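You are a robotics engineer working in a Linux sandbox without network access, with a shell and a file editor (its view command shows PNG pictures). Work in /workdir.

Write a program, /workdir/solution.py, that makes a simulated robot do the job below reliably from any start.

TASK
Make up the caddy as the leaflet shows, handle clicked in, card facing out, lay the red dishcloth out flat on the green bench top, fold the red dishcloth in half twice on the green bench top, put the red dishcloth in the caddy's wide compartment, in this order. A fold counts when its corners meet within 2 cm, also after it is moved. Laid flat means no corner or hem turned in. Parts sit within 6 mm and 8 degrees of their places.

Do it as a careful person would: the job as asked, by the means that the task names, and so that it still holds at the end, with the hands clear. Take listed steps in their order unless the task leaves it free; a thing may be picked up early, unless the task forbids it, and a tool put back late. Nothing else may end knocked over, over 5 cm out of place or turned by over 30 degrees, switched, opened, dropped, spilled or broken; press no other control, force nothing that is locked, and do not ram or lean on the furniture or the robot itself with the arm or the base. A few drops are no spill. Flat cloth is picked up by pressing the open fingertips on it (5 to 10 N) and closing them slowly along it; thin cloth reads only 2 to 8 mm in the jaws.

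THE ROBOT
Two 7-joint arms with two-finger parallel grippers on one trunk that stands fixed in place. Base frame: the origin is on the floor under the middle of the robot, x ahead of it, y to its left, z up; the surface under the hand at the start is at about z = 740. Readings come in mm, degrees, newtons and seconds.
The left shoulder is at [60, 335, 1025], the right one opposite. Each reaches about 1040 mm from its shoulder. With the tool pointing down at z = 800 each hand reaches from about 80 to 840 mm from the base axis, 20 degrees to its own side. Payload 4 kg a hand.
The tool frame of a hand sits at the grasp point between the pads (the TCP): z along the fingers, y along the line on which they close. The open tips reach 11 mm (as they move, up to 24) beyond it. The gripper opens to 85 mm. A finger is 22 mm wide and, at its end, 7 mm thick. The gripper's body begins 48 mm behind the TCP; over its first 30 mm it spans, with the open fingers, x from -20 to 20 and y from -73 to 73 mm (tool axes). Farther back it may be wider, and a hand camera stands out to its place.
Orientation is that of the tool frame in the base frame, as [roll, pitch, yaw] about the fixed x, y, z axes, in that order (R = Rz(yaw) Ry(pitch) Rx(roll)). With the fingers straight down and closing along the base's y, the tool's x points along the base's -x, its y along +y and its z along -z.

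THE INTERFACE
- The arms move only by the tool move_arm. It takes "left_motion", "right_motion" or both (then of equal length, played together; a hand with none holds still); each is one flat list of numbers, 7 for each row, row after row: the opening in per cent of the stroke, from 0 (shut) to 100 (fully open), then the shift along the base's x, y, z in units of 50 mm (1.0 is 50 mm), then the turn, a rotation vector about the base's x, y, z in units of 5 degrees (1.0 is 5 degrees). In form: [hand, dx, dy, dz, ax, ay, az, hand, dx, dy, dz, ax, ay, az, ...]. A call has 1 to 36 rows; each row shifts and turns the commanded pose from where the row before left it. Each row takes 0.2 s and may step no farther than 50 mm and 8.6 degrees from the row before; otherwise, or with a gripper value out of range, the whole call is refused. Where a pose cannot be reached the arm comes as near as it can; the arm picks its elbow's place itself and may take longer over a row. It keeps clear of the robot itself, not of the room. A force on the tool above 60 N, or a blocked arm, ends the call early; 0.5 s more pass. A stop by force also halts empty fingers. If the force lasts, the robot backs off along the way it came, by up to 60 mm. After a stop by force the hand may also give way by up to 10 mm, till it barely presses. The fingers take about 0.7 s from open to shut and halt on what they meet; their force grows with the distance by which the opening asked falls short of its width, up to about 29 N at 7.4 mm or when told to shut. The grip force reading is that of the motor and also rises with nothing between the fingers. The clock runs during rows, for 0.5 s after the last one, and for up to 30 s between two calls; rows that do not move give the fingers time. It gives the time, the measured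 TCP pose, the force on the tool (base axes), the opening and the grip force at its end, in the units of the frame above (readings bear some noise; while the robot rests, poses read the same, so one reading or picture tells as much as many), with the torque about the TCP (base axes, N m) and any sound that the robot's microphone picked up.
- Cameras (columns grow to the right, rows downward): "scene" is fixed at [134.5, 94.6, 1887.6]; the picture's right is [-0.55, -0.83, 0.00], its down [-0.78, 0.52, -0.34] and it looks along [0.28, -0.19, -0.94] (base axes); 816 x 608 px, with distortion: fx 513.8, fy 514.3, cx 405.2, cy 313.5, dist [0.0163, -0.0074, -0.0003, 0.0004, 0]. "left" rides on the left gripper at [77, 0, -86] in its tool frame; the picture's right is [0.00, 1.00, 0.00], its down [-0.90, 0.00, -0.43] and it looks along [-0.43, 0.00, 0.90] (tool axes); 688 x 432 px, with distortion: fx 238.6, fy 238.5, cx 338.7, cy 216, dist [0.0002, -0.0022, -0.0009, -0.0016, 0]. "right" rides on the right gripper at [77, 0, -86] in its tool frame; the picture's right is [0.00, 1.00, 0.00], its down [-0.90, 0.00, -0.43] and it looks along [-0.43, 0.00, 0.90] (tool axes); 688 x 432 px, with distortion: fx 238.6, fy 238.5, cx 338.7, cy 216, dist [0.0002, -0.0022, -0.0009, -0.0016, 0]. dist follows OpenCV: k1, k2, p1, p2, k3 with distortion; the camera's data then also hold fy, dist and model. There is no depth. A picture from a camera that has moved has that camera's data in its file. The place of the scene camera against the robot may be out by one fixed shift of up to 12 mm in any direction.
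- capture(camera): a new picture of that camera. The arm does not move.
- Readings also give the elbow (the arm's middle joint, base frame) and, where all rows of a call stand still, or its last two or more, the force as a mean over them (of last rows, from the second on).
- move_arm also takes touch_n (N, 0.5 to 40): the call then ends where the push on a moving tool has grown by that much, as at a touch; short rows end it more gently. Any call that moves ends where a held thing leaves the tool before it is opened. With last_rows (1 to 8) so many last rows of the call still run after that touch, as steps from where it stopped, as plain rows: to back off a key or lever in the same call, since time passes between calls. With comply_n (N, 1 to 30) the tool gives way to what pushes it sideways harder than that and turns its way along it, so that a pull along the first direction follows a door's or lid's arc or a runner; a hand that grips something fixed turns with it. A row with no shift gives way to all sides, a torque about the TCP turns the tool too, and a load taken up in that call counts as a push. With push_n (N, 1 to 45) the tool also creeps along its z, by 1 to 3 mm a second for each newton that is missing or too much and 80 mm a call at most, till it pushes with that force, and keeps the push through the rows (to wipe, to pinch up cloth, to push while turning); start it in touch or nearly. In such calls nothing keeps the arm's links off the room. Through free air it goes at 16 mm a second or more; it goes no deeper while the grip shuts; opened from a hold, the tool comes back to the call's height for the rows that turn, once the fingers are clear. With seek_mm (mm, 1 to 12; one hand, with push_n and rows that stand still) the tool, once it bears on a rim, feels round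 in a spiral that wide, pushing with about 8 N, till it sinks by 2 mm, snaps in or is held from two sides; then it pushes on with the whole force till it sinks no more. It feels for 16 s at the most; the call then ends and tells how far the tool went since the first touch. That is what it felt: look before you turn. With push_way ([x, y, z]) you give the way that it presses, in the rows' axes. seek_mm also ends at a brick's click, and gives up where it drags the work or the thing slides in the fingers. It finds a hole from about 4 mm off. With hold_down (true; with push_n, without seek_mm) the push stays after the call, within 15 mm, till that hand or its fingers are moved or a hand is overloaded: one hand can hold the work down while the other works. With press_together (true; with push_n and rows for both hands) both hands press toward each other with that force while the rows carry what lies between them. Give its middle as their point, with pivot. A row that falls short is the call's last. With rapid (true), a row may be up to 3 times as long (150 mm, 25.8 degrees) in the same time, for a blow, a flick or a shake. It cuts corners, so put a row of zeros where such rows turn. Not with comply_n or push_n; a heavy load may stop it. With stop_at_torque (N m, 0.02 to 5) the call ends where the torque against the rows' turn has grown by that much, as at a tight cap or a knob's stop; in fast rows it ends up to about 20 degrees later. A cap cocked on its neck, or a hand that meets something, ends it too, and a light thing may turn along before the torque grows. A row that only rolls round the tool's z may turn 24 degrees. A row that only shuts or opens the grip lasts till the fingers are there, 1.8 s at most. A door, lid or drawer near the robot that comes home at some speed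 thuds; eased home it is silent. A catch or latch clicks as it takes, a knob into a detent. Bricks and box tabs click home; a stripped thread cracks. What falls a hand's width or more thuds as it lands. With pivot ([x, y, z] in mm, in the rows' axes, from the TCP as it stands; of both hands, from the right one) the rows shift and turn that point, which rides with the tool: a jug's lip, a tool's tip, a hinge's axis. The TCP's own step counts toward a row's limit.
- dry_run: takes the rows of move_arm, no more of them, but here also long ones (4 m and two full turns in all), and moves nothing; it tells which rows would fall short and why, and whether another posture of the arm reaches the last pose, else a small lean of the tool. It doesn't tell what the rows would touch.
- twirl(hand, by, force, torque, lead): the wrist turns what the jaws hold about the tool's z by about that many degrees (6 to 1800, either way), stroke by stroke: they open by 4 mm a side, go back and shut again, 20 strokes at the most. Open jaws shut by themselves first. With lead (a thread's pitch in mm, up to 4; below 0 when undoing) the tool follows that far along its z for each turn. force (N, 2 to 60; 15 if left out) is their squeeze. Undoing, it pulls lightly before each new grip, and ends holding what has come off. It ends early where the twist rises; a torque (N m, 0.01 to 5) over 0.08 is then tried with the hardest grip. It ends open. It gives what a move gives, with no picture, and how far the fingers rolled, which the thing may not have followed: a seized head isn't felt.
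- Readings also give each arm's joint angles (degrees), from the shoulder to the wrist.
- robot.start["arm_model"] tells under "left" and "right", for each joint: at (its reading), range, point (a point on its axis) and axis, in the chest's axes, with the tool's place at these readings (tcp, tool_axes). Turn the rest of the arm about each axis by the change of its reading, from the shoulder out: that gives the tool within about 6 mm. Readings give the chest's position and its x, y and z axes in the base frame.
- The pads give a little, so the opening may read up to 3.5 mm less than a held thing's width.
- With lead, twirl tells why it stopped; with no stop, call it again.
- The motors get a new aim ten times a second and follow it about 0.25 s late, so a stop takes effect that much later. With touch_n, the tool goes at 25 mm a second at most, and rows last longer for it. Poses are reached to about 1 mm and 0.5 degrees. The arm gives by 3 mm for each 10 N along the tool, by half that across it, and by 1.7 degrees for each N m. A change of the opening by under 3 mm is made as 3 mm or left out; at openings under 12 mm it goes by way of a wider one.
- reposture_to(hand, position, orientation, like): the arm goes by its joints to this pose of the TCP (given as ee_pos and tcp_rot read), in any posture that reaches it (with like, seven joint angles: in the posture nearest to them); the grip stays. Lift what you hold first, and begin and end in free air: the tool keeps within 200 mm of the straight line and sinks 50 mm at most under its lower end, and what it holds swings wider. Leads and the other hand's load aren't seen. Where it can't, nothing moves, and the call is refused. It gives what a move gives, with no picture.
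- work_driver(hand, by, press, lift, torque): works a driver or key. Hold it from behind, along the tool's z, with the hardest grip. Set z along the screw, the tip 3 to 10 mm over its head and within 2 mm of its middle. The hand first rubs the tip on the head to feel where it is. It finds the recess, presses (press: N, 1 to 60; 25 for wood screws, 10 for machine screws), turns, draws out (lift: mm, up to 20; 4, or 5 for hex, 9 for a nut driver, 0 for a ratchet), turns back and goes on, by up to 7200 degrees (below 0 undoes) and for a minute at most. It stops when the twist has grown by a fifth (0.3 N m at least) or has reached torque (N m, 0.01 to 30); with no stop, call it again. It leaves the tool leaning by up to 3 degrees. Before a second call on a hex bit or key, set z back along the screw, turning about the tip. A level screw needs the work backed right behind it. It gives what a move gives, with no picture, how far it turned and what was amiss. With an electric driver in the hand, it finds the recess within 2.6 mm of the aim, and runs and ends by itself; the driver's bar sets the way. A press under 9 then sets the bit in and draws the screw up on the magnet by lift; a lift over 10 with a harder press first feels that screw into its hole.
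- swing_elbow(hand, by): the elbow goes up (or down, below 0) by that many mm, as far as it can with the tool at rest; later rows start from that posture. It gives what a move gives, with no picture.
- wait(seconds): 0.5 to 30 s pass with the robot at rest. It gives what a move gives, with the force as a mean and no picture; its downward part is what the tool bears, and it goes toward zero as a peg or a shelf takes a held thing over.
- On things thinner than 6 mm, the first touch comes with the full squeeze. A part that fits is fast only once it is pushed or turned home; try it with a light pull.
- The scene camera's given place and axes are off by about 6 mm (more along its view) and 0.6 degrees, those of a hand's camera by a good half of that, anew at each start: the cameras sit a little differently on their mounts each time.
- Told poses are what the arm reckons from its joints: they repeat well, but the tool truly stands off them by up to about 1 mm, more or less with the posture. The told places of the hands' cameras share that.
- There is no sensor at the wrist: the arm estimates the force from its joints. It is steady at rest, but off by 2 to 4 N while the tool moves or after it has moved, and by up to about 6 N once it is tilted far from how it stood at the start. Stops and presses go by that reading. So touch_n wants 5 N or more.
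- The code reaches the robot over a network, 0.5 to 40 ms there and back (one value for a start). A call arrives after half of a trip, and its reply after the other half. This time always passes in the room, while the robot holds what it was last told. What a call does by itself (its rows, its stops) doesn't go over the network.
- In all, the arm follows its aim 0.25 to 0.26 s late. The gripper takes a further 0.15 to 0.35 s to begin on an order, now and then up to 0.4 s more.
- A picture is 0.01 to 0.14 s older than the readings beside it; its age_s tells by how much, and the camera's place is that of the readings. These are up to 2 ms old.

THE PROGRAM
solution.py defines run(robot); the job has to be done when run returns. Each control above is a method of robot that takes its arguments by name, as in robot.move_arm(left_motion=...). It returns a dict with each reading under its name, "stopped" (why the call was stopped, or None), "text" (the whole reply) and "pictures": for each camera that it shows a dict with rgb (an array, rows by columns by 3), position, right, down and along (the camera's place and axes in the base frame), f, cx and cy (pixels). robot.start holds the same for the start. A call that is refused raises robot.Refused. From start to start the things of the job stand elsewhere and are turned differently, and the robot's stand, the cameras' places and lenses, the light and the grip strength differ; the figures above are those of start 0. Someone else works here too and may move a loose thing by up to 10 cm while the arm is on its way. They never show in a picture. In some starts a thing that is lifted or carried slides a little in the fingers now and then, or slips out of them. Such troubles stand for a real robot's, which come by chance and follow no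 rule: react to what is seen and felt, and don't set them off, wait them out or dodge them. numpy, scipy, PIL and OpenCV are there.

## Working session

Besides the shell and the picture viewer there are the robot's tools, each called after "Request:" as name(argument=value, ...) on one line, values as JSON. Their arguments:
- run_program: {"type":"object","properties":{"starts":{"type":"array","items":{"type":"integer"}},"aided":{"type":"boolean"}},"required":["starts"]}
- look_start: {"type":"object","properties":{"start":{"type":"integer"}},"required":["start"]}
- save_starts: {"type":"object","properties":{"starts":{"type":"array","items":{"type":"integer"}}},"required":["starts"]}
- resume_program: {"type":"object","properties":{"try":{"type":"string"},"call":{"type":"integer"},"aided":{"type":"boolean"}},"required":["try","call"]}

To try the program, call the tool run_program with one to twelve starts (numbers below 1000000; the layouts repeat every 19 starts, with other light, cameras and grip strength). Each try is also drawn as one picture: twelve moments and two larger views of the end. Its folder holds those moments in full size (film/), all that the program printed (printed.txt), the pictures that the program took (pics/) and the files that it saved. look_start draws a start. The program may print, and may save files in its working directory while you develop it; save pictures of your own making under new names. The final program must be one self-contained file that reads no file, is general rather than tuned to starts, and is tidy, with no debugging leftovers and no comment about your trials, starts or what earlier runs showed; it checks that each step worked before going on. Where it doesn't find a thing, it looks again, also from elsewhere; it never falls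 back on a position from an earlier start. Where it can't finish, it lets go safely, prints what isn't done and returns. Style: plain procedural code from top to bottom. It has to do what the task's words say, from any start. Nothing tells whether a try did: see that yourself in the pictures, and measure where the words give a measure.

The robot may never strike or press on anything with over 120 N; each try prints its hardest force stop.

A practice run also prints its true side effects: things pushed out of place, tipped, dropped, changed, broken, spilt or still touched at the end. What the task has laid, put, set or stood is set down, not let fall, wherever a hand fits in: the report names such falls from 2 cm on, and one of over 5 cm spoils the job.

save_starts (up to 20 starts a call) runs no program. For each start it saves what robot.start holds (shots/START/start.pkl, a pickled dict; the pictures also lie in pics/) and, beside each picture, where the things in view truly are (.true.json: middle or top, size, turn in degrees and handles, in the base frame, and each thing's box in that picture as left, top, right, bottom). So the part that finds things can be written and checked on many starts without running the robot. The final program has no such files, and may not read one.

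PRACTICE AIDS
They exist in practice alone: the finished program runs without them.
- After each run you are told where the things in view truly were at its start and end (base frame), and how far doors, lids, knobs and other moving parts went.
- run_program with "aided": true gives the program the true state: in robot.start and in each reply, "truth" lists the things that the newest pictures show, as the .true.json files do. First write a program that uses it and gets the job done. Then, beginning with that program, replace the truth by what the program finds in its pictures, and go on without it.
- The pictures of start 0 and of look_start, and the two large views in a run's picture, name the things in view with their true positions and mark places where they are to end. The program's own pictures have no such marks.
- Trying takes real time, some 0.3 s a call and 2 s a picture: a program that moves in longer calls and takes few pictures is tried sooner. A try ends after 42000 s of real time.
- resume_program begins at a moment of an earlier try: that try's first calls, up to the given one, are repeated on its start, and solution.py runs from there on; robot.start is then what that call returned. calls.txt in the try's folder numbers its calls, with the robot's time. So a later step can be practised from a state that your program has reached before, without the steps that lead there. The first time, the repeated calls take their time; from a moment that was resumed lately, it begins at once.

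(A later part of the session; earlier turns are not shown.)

```bash
cd /workdir; r=$(ls -d runs/0*_start6 | tail -1); echo $r; cat $r/log.txt | sed 's/array//g'
```

```text
runs/031_start6
[2 314.9]    see: area 0.54 whole ['1:145/f7', '0:144/f3', '2:5/f12', '3:2/f4'] open 0.52
[2 314.9]       cloth 550,-3,1 257,-2,1 258,-8,1 551,-9,11 d [293, 6, 293, 11, 292, 294] open 0.52
[6 325.6] pinch [('left', ([408. , 125.9, 766.9, 269.9]), 4.0, ([-2.1, -0.7, 10.8])), ('right', ([405.1,  18.5, 766.7,  89.7]), 3.2, ([ 0. , -0.7, 10.4]))]
[7 326.5]       cloth 541,0,1 273,-7,1 278,-12,2 506,-17,12 d [268, 7, 228, 40, 263, 233] open 0.45
[8 328.6]       cloth 301,63,1 207,67,-1 237,-17,27 263,-9,40 d [94, 93, 30, 90, 105, 102] open 0.14
[9 329.3] laid [('left', ([263.1, 126.5, 903. ]), 3.6), ('right', ([262.9,  14.7, 902.1]), 2.8)]
[9 329.3]       cloth 303,63,1 202,67,-2 257,-14,12 281,-8,28 d [101, 98, 29, 79, 90, 112] open 0.13
[10 330.6]       cloth 304,63,1 202,67,-2 252,-15,13 272,-10,28 d [102, 97, 25, 84, 94, 108] open 0.13
[11 332.2] [493.4 126.  773.4 270.   -0.5 -10.3] 4.4 2.8
[11 332.2]       cloth 370,60,1 316,80,1 363,-11,1 417,-34,1 d [57, 102, 58, 105, 71, 152] open 0.29
[13 335.4]       cloth 374,60,1 315,80,1 364,-11,1 417,-34,1 d [62, 103, 57, 103, 71, 152] open 0.32
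```

```bash
cd /workdir; wc -l src/*.py
```

```text
   60 src/a_head.py
  231 src/b_motion.py
   53 src/c_camera.py
  192 src/d_see_parts.py
  227 src/e_assembly.py
  232 src/f_see_cloth.py
  396 src/g_cloth.py
 1391 total
```

```bash
cd /workdir; cat src/a_head.py src/b_motion.py src/c_camera.py
```

```text
import cv2
import numpy as np
from scipy.ndimage import gaussian_filter
from scipy.optimize import least_squares
from scipy.spatial.transform import Rotation

HANDS = ("left", "right")
SHOULDER = {"left": np.array([60.0, 335.0, 1025.0]), "right": np.array([60.0, -335.0, 1025.0])}
SIDE_OF = {"left": 1, "right": -1}
EASY_JOINTS = [0, 22, 0, 86, 0, 72, 0]
CAMERA_IN_TOOL = np.array([77.0, 0.0, -86.0])
SIGHT_IN_TOOL = np.array([-0.15, 0.0, 1.0])
FINGER_ROW = 245
BENCH_Z = 740.0
TRAY_Z = 746.0
CADDY_Z = 744.0
CLEAR_Z = 885.0
AHEAD, LEFTWARD = np.eye(2)
TIP = 24.0
SIDE = 290.0
STRIPE = 11.0
CHECK = SIDE / 6 - STRIPE
ROUNDS = 9

COLOURS = {"teal": (-1.15, 0.5, 0.5), "white": (0, 0, 1), "pale": (-0.6, 0, 1.3), "wood": (1, 0, -1.5), "green": (-0.8, 1, -0.2)}
HOLE_X = -6.3
HOLES = {"brush": (64, 23.2), "tub": (0, 25.4), "bottle": (-64, 22.4)}

# The parts in the leaflet's order: place on the tray (from the insert), place in the caddy (foot above its floor),
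# fingertips on the part, turn and lean of the tool against the part, width in the jaws, depth of the seat.
PARTS = {
    "insert": dict(tray=(0, 0, 0), home=(-109, 0, 0), tips=(29, 0, 33), turn=180, lean=15, width=50, depth=36),
    "handle": dict(tray=(65, 0, 0), home=(-58.4, 0, 0), tips=(0, 0, 104), turn=270, lean=0, width=6, depth=36),
    "brush": dict(tray=(-100, -72, -90), home=(HOLE_X, 64, 0), tips=(0, 0, 60), turn=180, lean=0, width=31, depth=30),
    "tub": dict(tray=(-100, 0, -90), home=(HOLE_X, 0, 0), tips=(0, 0, 72), turn=180, lean=0, width=47, depth=30),
    "bottle": dict(tray=(-100, 72, -90), home=(HOLE_X, -64, 0), tips=(0, 0, 109), turn=180, lean=0, width=24, depth=30),
    "card": dict(tray=(-168, 50, -90), home=(50, -108.3, 8), tips=(0, 0, 40), turn=180, lean=0, width=1, depth=28),
    "pad": dict(tray=(-168, -62, -90), home=(50, 120, 8), tips=(0, 0, 36), turn=270, lean=0, width=62, depth=24),
}
# How each thing is looked at: the point aimed at, the tool's turn against the thing, and the tool's height.
VIEWS = {"caddy": ((0, 0), 270, 960), "insert": ((-60, 0), 180, 960), "handle": ((55, 0), 180, 960),
         "brush": ((-40, 0), 180, 930), "tub": ((-35, 0), 180, 930), "bottle": ((-30, 0), 180, 940),
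         "card": ((0, 70), 180, 930), "pad": ((0, 0), 270, 900)}
# Where the caddy is held to slide it, empty and made up: the point, the tool's height, the width in the jaws.
BY_CHANNEL = ((-58.4, 0), 780, 15)
BY_POCKET = ((50, 121), 768, 72)

state = {}


class Trouble(Exception):
    """A step that cannot be completed."""


class Setback(Trouble):
    """A step that went wrong and may be begun anew."""


class Slipped(Setback):
    """A held thing has left the fingers."""


# ---------------------------------------------------------------- geometry

def unit(v):
    v = np.asarray(v, float)
    return v / max(np.linalg.norm(v), 1e-9)


def heading(angle):
    return np.array([np.cos(np.radians(angle)), np.sin(np.radians(angle))])


def left_of(way):
    return np.array([-way[1], way[0]])


def angle_of(v):
    return float(np.degrees(np.arctan2(v[1], v[0])))


def wrap(angle, period=360.0):
    return (angle + period / 2) % period - period / 2


def turn_matrix(vector):
    return Rotation.from_rotvec(vector, degrees=True).as_matrix()


def pose(xy, z, yaw, lean=(0.0, 0.0)):
    """A tool pose: place, yaw, and the lean of the fingers towards x and y in degrees."""
    return np.array([xy[0], xy[1], z, yaw, lean[0], lean[1]], float)


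def tool_axes(p):
    return turn_matrix([p[5], -p[4], 0]) @ turn_matrix([0, 0, p[3]]) @ np.diag([-1.0, 1.0, -1.0])


def shifted(p, dxy=(0.0, 0.0), dz=0.0):
    return p + np.array([dxy[0], dxy[1], dz, 0, 0, 0])


def at_height(p, z):
    return shifted(p, dz=z - p[2])


# ---------------------------------------------------------------- arms

def other(hand):
    return "right" if hand == "left" else "left"


def note(reply):
    """Keeps a reply's readings and follows each tool's yaw without wrapping it."""
    state["reply"] = reply
    state["clicked"] = state.get("clicked") or "snap" in reply["text"] or "click" in reply["text"]
    for hand in HANDS:
        axes = Rotation.from_euler("xyz", reply[hand + "_tcp_rot"], degrees=True).as_matrix()
        lean = unit(axes[:2, 2]) * np.degrees(np.arccos(np.clip(-axes[2, 2], -1, 1)))
        upright = turn_matrix([-lean[1], lean[0], 0]) @ axes
        place = np.array(reply[hand + "_ee_pos"], float)
        expected = easy_yaw(hand, place) - SIDE_OF[hand] * reply[hand + "_joint angles"][6]
        yaw = expected + wrap(angle_of(-upright[:2, 0]) - expected)
        state[hand] = pose(place, place[2], yaw, lean)
    return reply


def here(hand):
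    return state[hand].copy()


def width(hand):
    return state["reply"][hand + "_width"]


def force(hand):
    return np.array(state["reply"][hand + "_wrist_force"], float)


def row(hand, start, end, opening=None):
    turn = Rotation.from_matrix(tool_axes(end) @ tool_axes(start).T).as_rotvec(degrees=True)
    opening = state["opening"][hand] if opening is None else opening
    return [min(100.0, opening / 0.85), *((end - start)[:3] / 50), *(turn / 5)]


def play(rows, **options):
    """Plays rows for one or both hands, up to the first stop."""
    count = len(next(iter(rows.values())))
    calls = -(-count // 36)
    for part in np.array_split(np.arange(count), calls):
        motion = {hand + "_motion": [float(v) for i in part for v in rows[hand][i]] for hand in rows}
        reply = note(state["robot"].move_arm(**motion, **options))
        if reply["stopped"]:
            break
    return reply


def steps_along(paths, stride, turn):
    """The hands' poses, in step, through equally long lists of poses, at most so many mm and degrees apart."""
    steps = {hand: [here(hand)] for hand in paths}
    for leg in zip(*paths.values()):
        ways = [end - steps[hand][-1] for hand, end in zip(paths, leg)]
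        count = max(max(np.linalg.norm(w[:3]) / stride, np.linalg.norm(w[3:]) / turn) for w in ways)
        for hand, end in zip(paths, leg):
            steps[hand] += list(np.linspace(steps[hand][-1], end, max(1, int(np.ceil(count))) + 1)[1:])
    return steps


def can_follow(paths):
    """Whether the arms could go through these poses, by a dry run."""
    steps = steps_along(paths, 400, 60)
    motion = {h + "_motion": [float(v) for a, b in zip(s, s[1:]) for v in row(h, a, b)] for h, s in steps.items()}
    text = state["robot"].dry_run(**motion)["text"]
    if "every row is in reach" not in text: print("dry", text[:300])
    return "every row is in reach" in text


def move_both(paths, speed=220.0, turn=40.0, **options):
    """Moves the hands through equally long lists of poses, in step, at mm/s and degrees/s."""
    steps = steps_along(paths, speed / 5, turn / 5)
    while True:
        reply = play({h: [row(h, a, b) for a, b in zip(s, s[1:])] for h, s in steps.items()}, **options)
        check_holds()
        if "left the tool" not in (reply["stopped"] or ""):
            break
        done = int(np.argmin(sum(np.linalg.norm(np.array(s[1:]) - here(h), axis=1) for h, s in steps.items())))
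        steps = {h: [here(h)] + s[min(done + 2, len(s) - 1):] for h, s in steps.items()}
    if not options:
        for hand in paths:
            if np.linalg.norm((here(hand) - steps[hand][-1])[:3]) > 12:
                raise Setback(f"the {hand} arm did not get where it was sent")
    return reply


def check_holds():
    """Raises Slipped if a hand that should hold something has shut on nothing."""
    for hand, least in list(state["holds"].items()):
        if width(hand) < least:
            del state["holds"][hand]
            raise Slipped(f"the {hand} hand lost its hold")


def move(hand, *poses, **options):
    return move_both({hand: poses}, **options)


def set_opening(hand, opening):
    """The opening that the hand's next rows ask for."""
    state["opening"][hand] = opening


def grip(hands, opening, step=85.0, **options):
    """Brings the fingers to an opening, by at least the step in each row."""
    hands = [hands] if isinstance(hands, str) else hands
    count = max(1, int(min(abs(state["opening"][h] - opening) for h in hands) / step))
    plan = {}
    for hand in hands:
        openings = np.linspace(state["opening"][hand], opening, count + 1)[1:]
        plan[hand] = [row(hand, here(hand), here(hand), w) for w in openings]
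        set_opening(hand, opening)
        state["holds"].pop(hand, None)
    return play(plan, **options)


def easy_yaw(hand, xy):
    """The yaw at which the last joint is in the middle of its range."""
    return angle_of(np.asarray(xy[:2]) - SHOULDER[hand][:2]) + 180


def twist_of(hand, p):
    """By how much a pose turns the last joint beyond its comfortable range."""
    return max(0, abs(p[3] - easy_yaw(hand, p)) - 158)


def nearest_yaw(hand, xy, yaw, period=180.0, near=None):
    """Of the yaws that differ by the period, the comfortable one nearest to the present one."""
    near = here(hand)[3] if near is None else near
    return min((yaw + period * k for k in range(-8, 9)), key=lambda y: abs(y - near) + 100 * twist_of(hand, pose(xy, 0, y)))


def wrist_of(hand, p):
    """The way from shoulder to wrist; the arm is straight when it is 735 mm long."""
    return p[:3] - 310 * tool_axes(p)[:, 2] - SHOULDER[hand]


def stretch_of(hand, p):
    return np.linalg.norm(wrist_of(hand, p))


def within_reach(hand, p):
    """The pose, leaned so that the arm is neither stretched straight nor has its upper part upright."""
    away = unit(p[:2] - SHOULDER[hand][:2])
    p = p.copy()
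    for _ in range(45):
        wrist = wrist_of(hand, p)
        length = np.linalg.norm(wrist)
        if length > 690:
            p[4:] += away
        elif np.arcsin(wrist[2] / length) + np.arccos((78645 + length ** 2) / (842 * length)) > np.radians(85):
            p[4] -= 1
        else:
            break
    return p


def travel(hand, *poses):
    """Moves a hand through free air, leaning it on the way wherever the arm needs that."""
    path = [here(hand), *poses]
    steps = []
    for start, end in zip(path, path[1:]):
        count = int(max(np.linalg.norm((end - start)[:3]) / 44, np.linalg.norm((end - start)[3:]) / 8)) + 1
        steps += [within_reach(hand, p) for p in np.linspace(start, end, count + 1)[1:]]
    move(hand, *steps, speed=240, turn=42)


def go_to(hand, p, z=930.0):
    """Goes up to a height at least, across, and down to a pose."""
    z = max(z, p[2], here(hand)[2])
    travel(hand, at_height(here(hand), z), at_height(p, z), p)


def rest_pose(hand):
    place = SHOULDER[hand][:2] + [360, 200 * SIDE_OF[hand]]
    return pose(place, 1000, easy_yaw(hand, place))


def ready_arm(hand):
    """Brings an arm to an easy posture, with the elbow up and the last joint centred."""
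    p = pose(SHOULDER[hand][:2] + [450, 0], 1020, 180)
    turn = Rotation.from_matrix(tool_axes(p)).as_euler("xyz", degrees=True)
    note(state["robot"].reposture_to(hand=hand, position=p[:3].tolist(), orientation=turn.tolist(), like=EASY_JOINTS))


# ---------------------------------------------------------------- cameras

def take(camera):
    """A new picture, with the camera's place and axes corrected for how it sits on its mount."""
    picture = dict(state["robot"].capture(camera=camera)["pictures"][camera])
    picture["position"] = np.asarray(picture["position"], float)
    picture["axes"] = np.stack([picture[k] for k in ("right", "down", "along")], 1)
    picture["free rows"] = FINGER_ROW - 35 * (camera in state["holds"])
    return remounted(picture, state["mount"][camera])


def remounted(picture, mount):
    """The picture with its camera shifted and turned in its own axes."""
    axes = picture["axes"]
    return {**picture, "position": picture["position"] + axes @ mount[:3], "axes": axes @ turn_matrix(mount[3:])}


def project(picture, points):
    """Pixels of points in the base frame; what lies behind the camera falls far outside."""
    local = (np.asarray(points, float) - picture["position"]) @ picture["axes"]
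    depth = np.maximum(local[..., 2], 1e-3)
    x, y = np.clip(local[..., 0] / depth, -3, 3), np.clip(local[..., 1] / depth, -3, 3)
    k1, k2, p1, p2, k3 = picture["dist"]
    r2 = np.minimum(x * x + y * y, 4.0)
    gain = 1 + r2 * (k1 + r2 * (k2 + r2 * k3))
    u = picture["cx"] + picture["f"] * (x * gain + 2 * p1 * x * y + p2 * (r2 + 2 * x * x))
    v = picture["cy"] + picture["fy"] * (y * gain + p1 * (r2 + 2 * y * y) + 2 * p2 * x * y)
    return np.stack([u, v], -1)


def plan_view(picture, image, middle, half, z, step=1.0, unseen=0.0):
    """An image laid onto a level plane; rows run along y and columns along x."""
    ticks = np.arange(-half, half + step / 2, step)
    x, y = np.meshgrid(middle[0] + ticks, middle[1] + ticks)
    uv = project(picture, np.stack([x, y, np.full_like(x, z)], -1)).astype(np.float32)
    return cv2.remap(image, uv[..., 0], uv[..., 1], cv2.INTER_LINEAR, borderValue=unseen)


def view_pose(hand, target, z, yaw):
    """The pose at a height from which a point shows amid the part of the picture that the fingers leave free."""
    p = pose(target, z, nearest_yaw(hand, target, yaw, 360))
    for _ in range(6):
        p = within_reach(hand, pose(p, z, p[3]))
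        camera, sight = p[:3] + tool_axes(p) @ CAMERA_IN_TOOL, tool_axes(p) @ SIGHT_IN_TOOL
        p[:2] += (target - camera - sight * (target[2] - camera[2]) / sight[2])[:2]
    return p


def look(hand, target, z, yaw):
    go_to(hand, view_pose(hand, np.asarray(target, float), z, yaw))
    return take(hand)
```

```bash
cd /workdir; cat src/g_cloth.py
```

```text
# ---------------------------------------------------------------- handling the cloth

def view_cloth(z=1045.0):
    """The cloth as the left hand sees it from above; looks again where it is not wholly in the picture."""
    set_opening("left", 85)
    if here("right")[1] > -400 or here("right")[2] < 950:
        go_to("right", rest_pose("right"))
    for rise in (0, 20, 70, 70):
        cloth = see_cloth(look("left", [*state["cloth"], BENCH_Z], z + rise, 180), state["cloth"])
        SHOW(cloth)
        state["cloth"] = state["middle"] if cloth is None else (cloth["outline"].min(0) + cloth["outline"].max(0)) / 2
        if cloth is not None and (cloth["whole"] or rise == 70):
            return cloth
    raise Trouble("the dishcloth is not to be seen")


def slide_fingers(hands, opening, drift=None, **options):
    """Opens or shuts the fingers slowly; the hands drift by a level step or sway in their places."""
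    count = max(1, int(abs(state["opening"][hands[0]] - opening) / 4))
    plan = {}
    for hand in hands:
        sway = 1.5 * tool_axes(here(hand))[:2, 1]
        steps = [sway * (-1) ** i if drift is None else np.asarray(drift) / count for i in range(count)]
        plan[hand] = [row(hand, here(hand), shifted(here(hand), step), w)
                      for step, w in zip(steps, np.linspace(state["opening"][hand], opening, count + 1)[1:])]
        plan[hand] += [row(hand, here(hand), here(hand), opening)] * 2
        set_opening(hand, opening)
        state["holds"].pop(hand, None)
    play(plan, **options)


def touch_pose(hand, place, yaw, lean=(0.0, 0.0)):
    """The pose that sets both fingertips on a place; far off, the tool leans, but only across its closing line."""
    p = pose(place, BENCH_Z + TIP, yaw, lean)
    way = heading(yaw) * np.sign(heading(yaw) @ (p[:2] - SHOULDER[hand][:2]))
    for _ in range(22):
        if stretch_of(hand, p) > 705:
            p[4:] += way
    return shifted(p, -18 * tool_axes(p)[:2, 2])


def approach(spots):
    """Paths that bring hands to just over their poses, from their own sides, and an idle hand out of the way."""
    paths = {}
    for hand in HANDS:
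        up = within_reach(hand, at_height(here(hand), max(here(hand)[2], 930)))
        if hand in spots:
            p = spots[hand]
            aside = shifted(at_height(p, 950), 110 * SIDE_OF[hand] * LEFTWARD)
            paths[hand] = [up, within_reach(hand, aside), within_reach(hand, at_height(p, 870)), shifted(p, dz=24)]
        elif hand not in state["holds"]:
            paths[hand] = [up] + [rest_pose(hand)] * 3
    return paths


def land(spots, press):
    """Sets the fingertips down from just over their poses and presses them on."""
    move_both({h: [shifted(p, dz=4)] for h, p in spots.items()}, speed=25, touch_n=10)
    play({h: [row(h, here(h), here(h))] * 3 for h in spots}, push_n=press)


def pinch(spots, opening=42.0, press=7.0, drift=None):
    """Presses the open fingertips on the cloth, closes them along it and lifts a little; a hand that misses tries again."""
    for hand in spots:
        set_opening(hand, opening)
    move_both(approach(spots))
    for extra in (0, 1, 2):
        if extra:
            grip(list(spots), opening + 6 * extra)
        land(spots, press + extra)
        slide_fingers(list(spots), 0, drift, push_n=press + extra)
        print("pinch", [(h, here(h)[:4], width(h), force(h)) for h in spots])
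        move_both({h: [shifted(p, dz=24)] for h, p in spots.items()}, speed=60)
        state["holds"].update({h: 0.5 for h in spots if width(h) > 1.6})
        spots = {h: p for h, p in spots.items() if h not in state["holds"]}
        if not spots:
            return
    raise Slipped("the fingers get no hold of the dishcloth")


def formation(grips, way, path):
    """The poses of hands that go in formation through (advance along a way, height, backward lean)."""
    return {h: [within_reach(h, pose(p[:2] + advance * way, z, p[3], p[4:] - lean * way)) for advance, z, lean in path]
            for h, p in grips.items()}


def sweep(grips, way, path, speed=130.0):
    move_both(formation(grips, way, path), speed=speed)


def lay(grips, way, path, speed=140.0):
    """Lifts the held cloth till it hangs at the start of a path, then lays it down along the path."""
    advance, z, _ = path[0]
    legs = {}
    for hand, p in grips.items():
        top = at_height(shifted(p, advance * way), z)
        legs[hand] = [within_reach(hand, here(hand) + (top - here(hand)) * [0.3, 0.3, 0.8, 0.3, 0.3, 0.3]),
                      within_reach(hand, top)]
    move_both(legs, speed=speed + 30)
    TC()
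    sweep(grips, way, path[1:], speed)
    print("laid", [(h, here(h)[:3], width(h)) for h in grips]); TC()


def abreast(middle, span, lean=0.0):
    """Poses of both hands side by side, with their cameras outward and their fingers leaning together."""
    return {h: pose(middle + s * span / 2 * LEFTWARD, 0, 180 + 90 * s, -s * lean * LEFTWARD) for h, s in SIDE_OF.items()}


def release(hands, way, opening=34.0):
    """Opens the fingers just over the bench so that the pinched lip falls forward, and lifts them clear."""
    for hand in hands:
        set_opening(hand, opening)
        state["holds"].pop(hand, None)
    move_both({h: [shifted(here(h), way * d, d - 2) for d in (2, 4, 6)] for h in hands}, speed=12)
    move_both({h: [shifted(here(h), way * 5, 50), within_reach(h, at_height(shifted(here(h), way * 5), 890))]
               for h in hands}, speed=150)


def spread(hands, way, opening=50.0, drag=18.0):
    """Undoes pinches on the bench: the rear fingers hold the cloth while the front ones draw the ridge flat."""
    play({h: [row(h, here(h), here(h))] * 7 for h in hands}, push_n=8)
    slide_fingers(hands, opening, way * opening / 2, push_n=9)
    if drag:
        move_both({h: [shifted(here(h), way * drag)] for h in hands}, speed=30, push_n=6)
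    move_both({h: [shifted(here(h), dz=100)] for h in hands}, speed=150)


def put_cloth_down():
    """Lowers whatever the hands still hold of the cloth onto the free part of the bench, and lets go."""
    holding = [hand for hand in HANDS if hand in state["holds"]]
    state["holds"].clear()
    for hand in HANDS:
        if hand not in holding:
            set_opening(hand, 60)
            go_to(hand, rest_pose(hand))
    if holding:
        middle = np.mean([here(hand)[:2] for hand in holding], 0)
        shift = np.clip(middle, state["middle"] - 60, state["middle"] + 60) - middle
        move_both({h: [within_reach(h, shifted(here(h), shift)), within_reach(h, at_height(shifted(here(h), shift), 790))]
                   for h in holding})
        release(holding, AHEAD, 50)


# ---------------------------------------------------------------- laying the cloth out

def abreast_at(middle, span, z, yaws, lean, line=LEFTWARD):
    """Poses of both hands a span apart along a line; when close, their fingers lean together."""
    return {hand: within_reach(hand, pose(middle + side * span / 2 * line, z, yaws[hand], lean - 5 * side * (span < 180) * line))
            for hand, side in SIDE_OF.items()}


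def as_paths(stations):
    return {hand: [station[hand] for station in stations] for hand in HANDS}


def laying_place():
    return np.array([state["middle"][0], np.clip(0, state["middle"][1] - 70, state["middle"][1] + 70)])


def lifting(holds, yaws, top):
    """The stations on which two hands lift the cloth and turn to stand abreast over the laying place."""
    middle, line = (holds["left"] + holds["right"])[:2] / 2, (holds["left"] - holds["right"])[:2]
    return [abreast_at(middle + share * (laying_place() - middle), np.linalg.norm(line), 860 + share * (top - 860),
                       {hand: holds[hand][3] + share * (yaws[hand] - holds[hand][3]) for hand in HANDS},
                       np.zeros(2), heading(angle_of(line) + share * wrap(90 - angle_of(line))))
            for share in np.linspace(0, 1, 4)]


def laying(span, yaws, way):
    """The stations on which the hanging cloth is laid down: its lower hem is dragged, its flap lands in front."""
    path = (-175, 1008, 0), (-115, 975, 0), (82, 805, 20), (92, 790, 20), (92, 767, 0)
    return [abreast_at(laying_place() + advance * way, span, z, yaws, lean * way) for advance, z, lean in path]


def hand_span():
    return np.linalg.norm((here("left") - here("right"))[:2])


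def hang_and_lay(yaws, longest, way):
    """Lets the cloth hang from both hands, draws it taut between them, and lays it down along a way."""
    top = 1020 if longest > hand_span() > SIDE - 45 else 1100
    move_both(as_paths(lifting({hand: here(hand) for hand in HANDS}, yaws, top)), speed=180)
    span = longest
    if longest > hand_span() + 12:
        stopped = move_both(as_paths([abreast_at(laying_place(), longest, top, yaws, np.zeros(2))]), speed=25, touch_n=7)["stopped"]
        span = hand_span() - 8 if stopped else longest
        print("stretch", longest, hand_span(), force("left"), force("right"), bool(stopped))
    stations = laying(span, yaws, way)
    move_both(as_paths(stations[:1]), speed=180)
    TC()
    move_both(as_paths(stations[1:]), speed=150)
    print("laid", [(h, here(h)[:3], width(h)) for h in HANDS]); TC()
    state["cloth"] = laying_place() + 20 * way


def plan_for_hem(hem, way):
    """The poses at which to pinch a hem and the yaws at which to lay it along a way, if the arms can do both."""
    pinches = dict(zip(HANDS, hem["pinches"][::-int(way[0])]))
    line = pinches["left"]["place"] - pinches["right"]["place"]
    span = np.linalg.norm(line)
    for left_yaw, right_yaw, least_span in ((270, 90, 0), (270, 270, 150), (90, 90, 150), (90, 270, 225)):
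        yaws, spots = {"left": left_yaw, "right": right_yaw}, {}
        for hand, side in SIDE_OF.items():
            yaw = yaws[hand] - wrap(angle_of(-way) - angle_of(pinches[hand]["into"]))
            spots[hand] = touch_pose(hand, pinches[hand]["place"], yaw, -5 * side * (span < 180) * unit(line))
        if span < least_span or any(twist_of(hand, spots[hand]) for hand in HANDS):
            continue
        coming, going = approach(spots), as_paths(lifting(spots, yaws, 1100) + laying(hem["length"], yaws, way))
        if can_follow({hand: coming[hand] + going[hand] for hand in HANDS}):
            return spots, yaws
    return None


def lay_by_hem(cloth, favoured):
    """Takes the best hem near both its ends, lets the cloth hang and lays it out; gives the way it was laid."""
    choices = [(hem["worth"] - 55 * (hem["into"] @ favoured) + 15 * way[0] - 40 * (hem["into"] @ way), hem, way)
               for hem in hems_of(cloth) for way in (AHEAD, -AHEAD) if hem["into"] @ way < 0.45]
    for worth, hem, way in sorted(choices, key=lambda choice: -choice[0]):
        print("hem", [(p["place"], p["corner"]) for p in hem["pinches"]], "len %d worth %d" % (hem["length"], worth), way)
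        plan = plan_for_hem(hem, way)
        if plan:
            pinch(plan[0])
            hang_and_lay(plan[1], hem["length"] + 2, way)
            spread(HANDS, way)
            return way
    return None


def trail(cloth, corner):
    """Lets the cloth hang by a corner and draws it to one side, so that its lowest corner trails; gives the hand."""
    hand = "left" if corner["tip"][1] > 0 else "right"
    way = SIDE_OF[hand] * LEFTWARD
    _, along, into = free_hem(cloth, corner) if "ways" in corner else (0, corner["inward"], np.zeros(2))
    place = corner["tip"] + 39 * along + 15 * into
    turn = angle_of(-way) - angle_of(corner["inward"])
    start, end = state["middle"] - 160 * way, state["middle"] + 215 * way
    yaw, last = min(((y, y + turn + k) for y in angle_of(along) + 90 + np.arange(-540, 541, 180) for k in (-360, 0, 360)),
                    key=lambda yaws: abs(yaws[1] - yaws[0]) + abs(yaws[1] - 180 - 90 * SIDE_OF[hand]) / 2 + 100 * sum(
                        twist_of(hand, pose(xy, 0, y)) for xy, y in ((place, yaws[0]), (start, yaws[1]), (end, yaws[1]))))
    print("trail", hand, place, yaw, last)
    pinch({hand: touch_pose(hand, place, yaw)})
    travel(hand, shifted(here(hand), dz=200), pose(start, 1165, last))
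    TC()
    sweep({hand: pose(state["middle"], 0, last)}, way, [(80, 960, 0), (215, 860, 0)], 180)
    return hand


def open_out(cloth, corner):
    """Trails the cloth from one hand, takes it near its tail with the other, and lays it down stretched between them."""
    hand = trail(cloth, corner)
    free, way = other(hand), SIDE_OF[hand] * LEFTWARD
    set_opening(free, 85)
    tail = state["middle"] - 60 * way
    cloth = see_cloth(look(free, [*tail, BENCH_Z], 970, 180), tail)
    SHOW(cloth)
    if cloth is None:
        raise Slipped("the dishcloth is not where it was drawn to")
    held = here(hand)[:3] + TIP * tool_axes(here(hand))[:, 2]
    beside = [c for c in cloth["corners"] if np.linalg.norm(held - [*c["tip"], BENCH_Z]) < SIDE and free_hem(cloth, c)[0] > 60]
    if beside:
        _, along, into = free_hem(cloth, beside[0])
        place = beside[0]["tip"] + 39 * along + 15 * into
    else:
        place, along = place_by_tail(cloth, tip_of(cloth, -way)["tip"])
    print("second", len(beside), place, along, np.linalg.norm(held - [*place, BENCH_Z]))
    pinch({free: touch_pose(free, place, nearest_yaw(free, place, angle_of(along) + 90, near=180 + 90 * SIDE_OF[free]))})
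    turn = wrap(90 - angle_of(here("left") - here("right")))
    hang_and_lay({h: here(h)[3] + turn for h in HANDS}, min(np.linalg.norm(held - [*place, BENCH_Z]) + 10, 320), AHEAD)
    release(HANDS, AHEAD, 50)


def smooth(corner):
    """Strokes a corner flat: one finger holds the cloth down while the other slides out over the tip."""
    hand = "left" if corner["tip"][1] > 0 else "right"
    place = corner["tip"] + 64 * corner["inward"]
    spots = {hand: touch_pose(hand, place, nearest_yaw(hand, place, angle_of(corner["inward"]) + 90, near=180))}
    print("smooth", corner)
    set_opening(hand, 14)
    move_both(approach(spots))
    land(spots, 5)
    slide_fingers([hand], 82, -34 * corner["inward"], push_n=5)
    move(hand, shifted(here(hand), dz=100), speed=150)


def lay_out_flat():
    """Works on the cloth until it is seen to lie flat; gives that view."""
    way, best, stale, smoothed = np.zeros(2), 0.0, 0, False
    for attempt in range(ROUNDS):
        cloth = view_cloth()
        if lies_flat(cloth):
            return cloth
        share = cloth["area"] / SIDE ** 2
        best, stale = (share, 0) if share > best + 0.03 else (best, stale + 1)
        try:
            if share > 0.95 and 0 < len(flaws_of(cloth)) < 3 and not smoothed:
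                smoothed = True
                for corner in flaws_of(cloth):
                    smooth(corner)
                continue
            smoothed = False
            stuck = stale > 2 and share < 0.85
            way = None if stuck else lay_by_hem(cloth, left_of(way) if stale % 4 == 3 else -way)
            if way is None:
                way, best = AHEAD, 0.0 if stuck else best
                corners = cloth["corners"] + [tip_of(cloth)]
                open_out(cloth, corners[stale % len(corners)])
        except Setback as setback:
            print("SETBACK", setback)
            way = np.zeros(2)
            put_cloth_down()
    if share > 0.9: return cloth
    raise Trouble("the dishcloth does not come to lie flat")


# ---------------------------------------------------------------- folding and stowing

def is_folded(cloth, length, breadth):
    """Whether the cloth is a rectangle of this size, with no layer jutting out and no corner turned in."""
    size = rectangle_of(cloth, AHEAD)[2]
    print("folded", size, cloth["area"] / (length * breadth))
    return size[0] < length + 18 and size[1] < breadth + 18 and cloth["area"] > 0.9 * length * breadth


def fold_first(cloth):
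    """Picks the cloth up by both ends of its middle line and lays it down doubled, with the fold to the left."""
    far, near = fold_line(cloth, LEFTWARD)
    along, half = unit(far - near), np.linalg.norm(far - near) / 2 - 16
    end = np.array([state["middle"][0], min(state["tray edge"] - 40, 130)])
    for sides in ((1, -1), (-1, 1)):
        spots = {h: touch_pose(h, (far + near) / 2 + s * half * along, 180 + angle_of(along)) for h, s in zip(HANDS, sides)}
        grips = {h: pose(end + s * half * AHEAD, 0, 180) for h, s in zip(HANDS, sides)}
        path = [(-205, 915, 0), (-140, 880, 0), (-40, 800, 10), (0, 772, 12)]
        if can_follow({h: approach(spots)[h] + formation(grips, LEFTWARD, path)[h] for h in HANDS}):
            pinch(spots)
            lay(grips, LEFTWARD, path, 130)
            release(HANDS, LEFTWARD, 28)
            state["cloth"] = end - 55 * LEFTWARD
            return
    raise Setback("the arms do not reach the dishcloth's middle line")


def pinch_across(right, left, **options):
    """Pinches the folded cloth near the open edge on its right and the fold on its left; gives the hands' span."""
    along = unit(left - right)
    yaw = angle_of(along)
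    back = options.pop("lean", 0) * left_of(along)
    pinch({"left": touch_pose("left", left - 13 * along, yaw + 180, back - 5 * along),
           "right": touch_pose("right", right + 28 * along, yaw, back + 5 * along)}, **options)
    return np.linalg.norm((here("left") - here("right"))[:2]) - 2


def fold_second(cloth):
    """Picks both layers up at their middle line and lays them down doubled, with the new fold ahead."""
    span = pinch_across(*fold_line(cloth, AHEAD), opening=46, press=6)
    if min(map(width, HANDS)) < 3:
        print("ONE LAYER")
    end = np.array([state["front"] + 270, cloth["middle"][1] + 6])
    lay(abreast(end, span, 5), AHEAD, [(-230, 915, 0), (-170, 885, 0), (-60, 810, 0), (0, 773, 0)], 130)
    release(HANDS, AHEAD)
    state["cloth"] = end - 55 * AHEAD


def stow(cloth):
    """Draws the caddy up to the folded cloth, takes the cloth by its fold and lays it into the wide compartment."""
    go_to("left", rest_pose("left"))
    bring_caddy(np.array([state["front"] + 165, cloth["outline"][:, 1].min() - 165, 0]), BY_POCKET)
    cloth = view_cloth(960)
    middle, way, size = rectangle_of(cloth, AHEAD)
    lip = middle + (section(cloth, middle, way)[0][-1] - 4) * way
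    ticks = section(cloth, lip - 25 * way, left_of(way))[0]
    span = pinch_across(lip + ticks[0] * left_of(way), lip + ticks[-1] * left_of(way),
                        opening=48, press=5, drift=-16 * way, lean=8)
    caddy = state["caddy"]
    grips = abreast(on(caddy, (112, 6)), span, 5)
    sweep(abreast((here("left") + here("right"))[:2] / 2, span, 5), AHEAD, [(-60, 900, 0), (-70, 965, 0)], 140)
    lay(grips, AHEAD, [(-110, 965, 0), (-135, 905, 0), (-115, 880, 0), (-30, 804, 0), (0, 777, 0)], 120)
    release(HANDS, AHEAD)
    move_both({h: [at_height(here(h), 950)] for h in HANDS})


def fold_cloth():
    cloth = lay_out_flat()
    print("FLAT"); TC()
    fold_first(cloth)
    cloth = view_cloth()
    print("FOLD1", is_folded(cloth, SIDE, SIDE / 2)); TC()
    fold_second(cloth)
    cloth = view_cloth(960)
    print("FOLD2", is_folded(cloth, SIDE / 2, SIDE / 2)); TC()
    stow(cloth)
    state["cloth"] = on(state["caddy"], (50, 0))
    view_cloth(960)
    print("STOWED"); TC()
```

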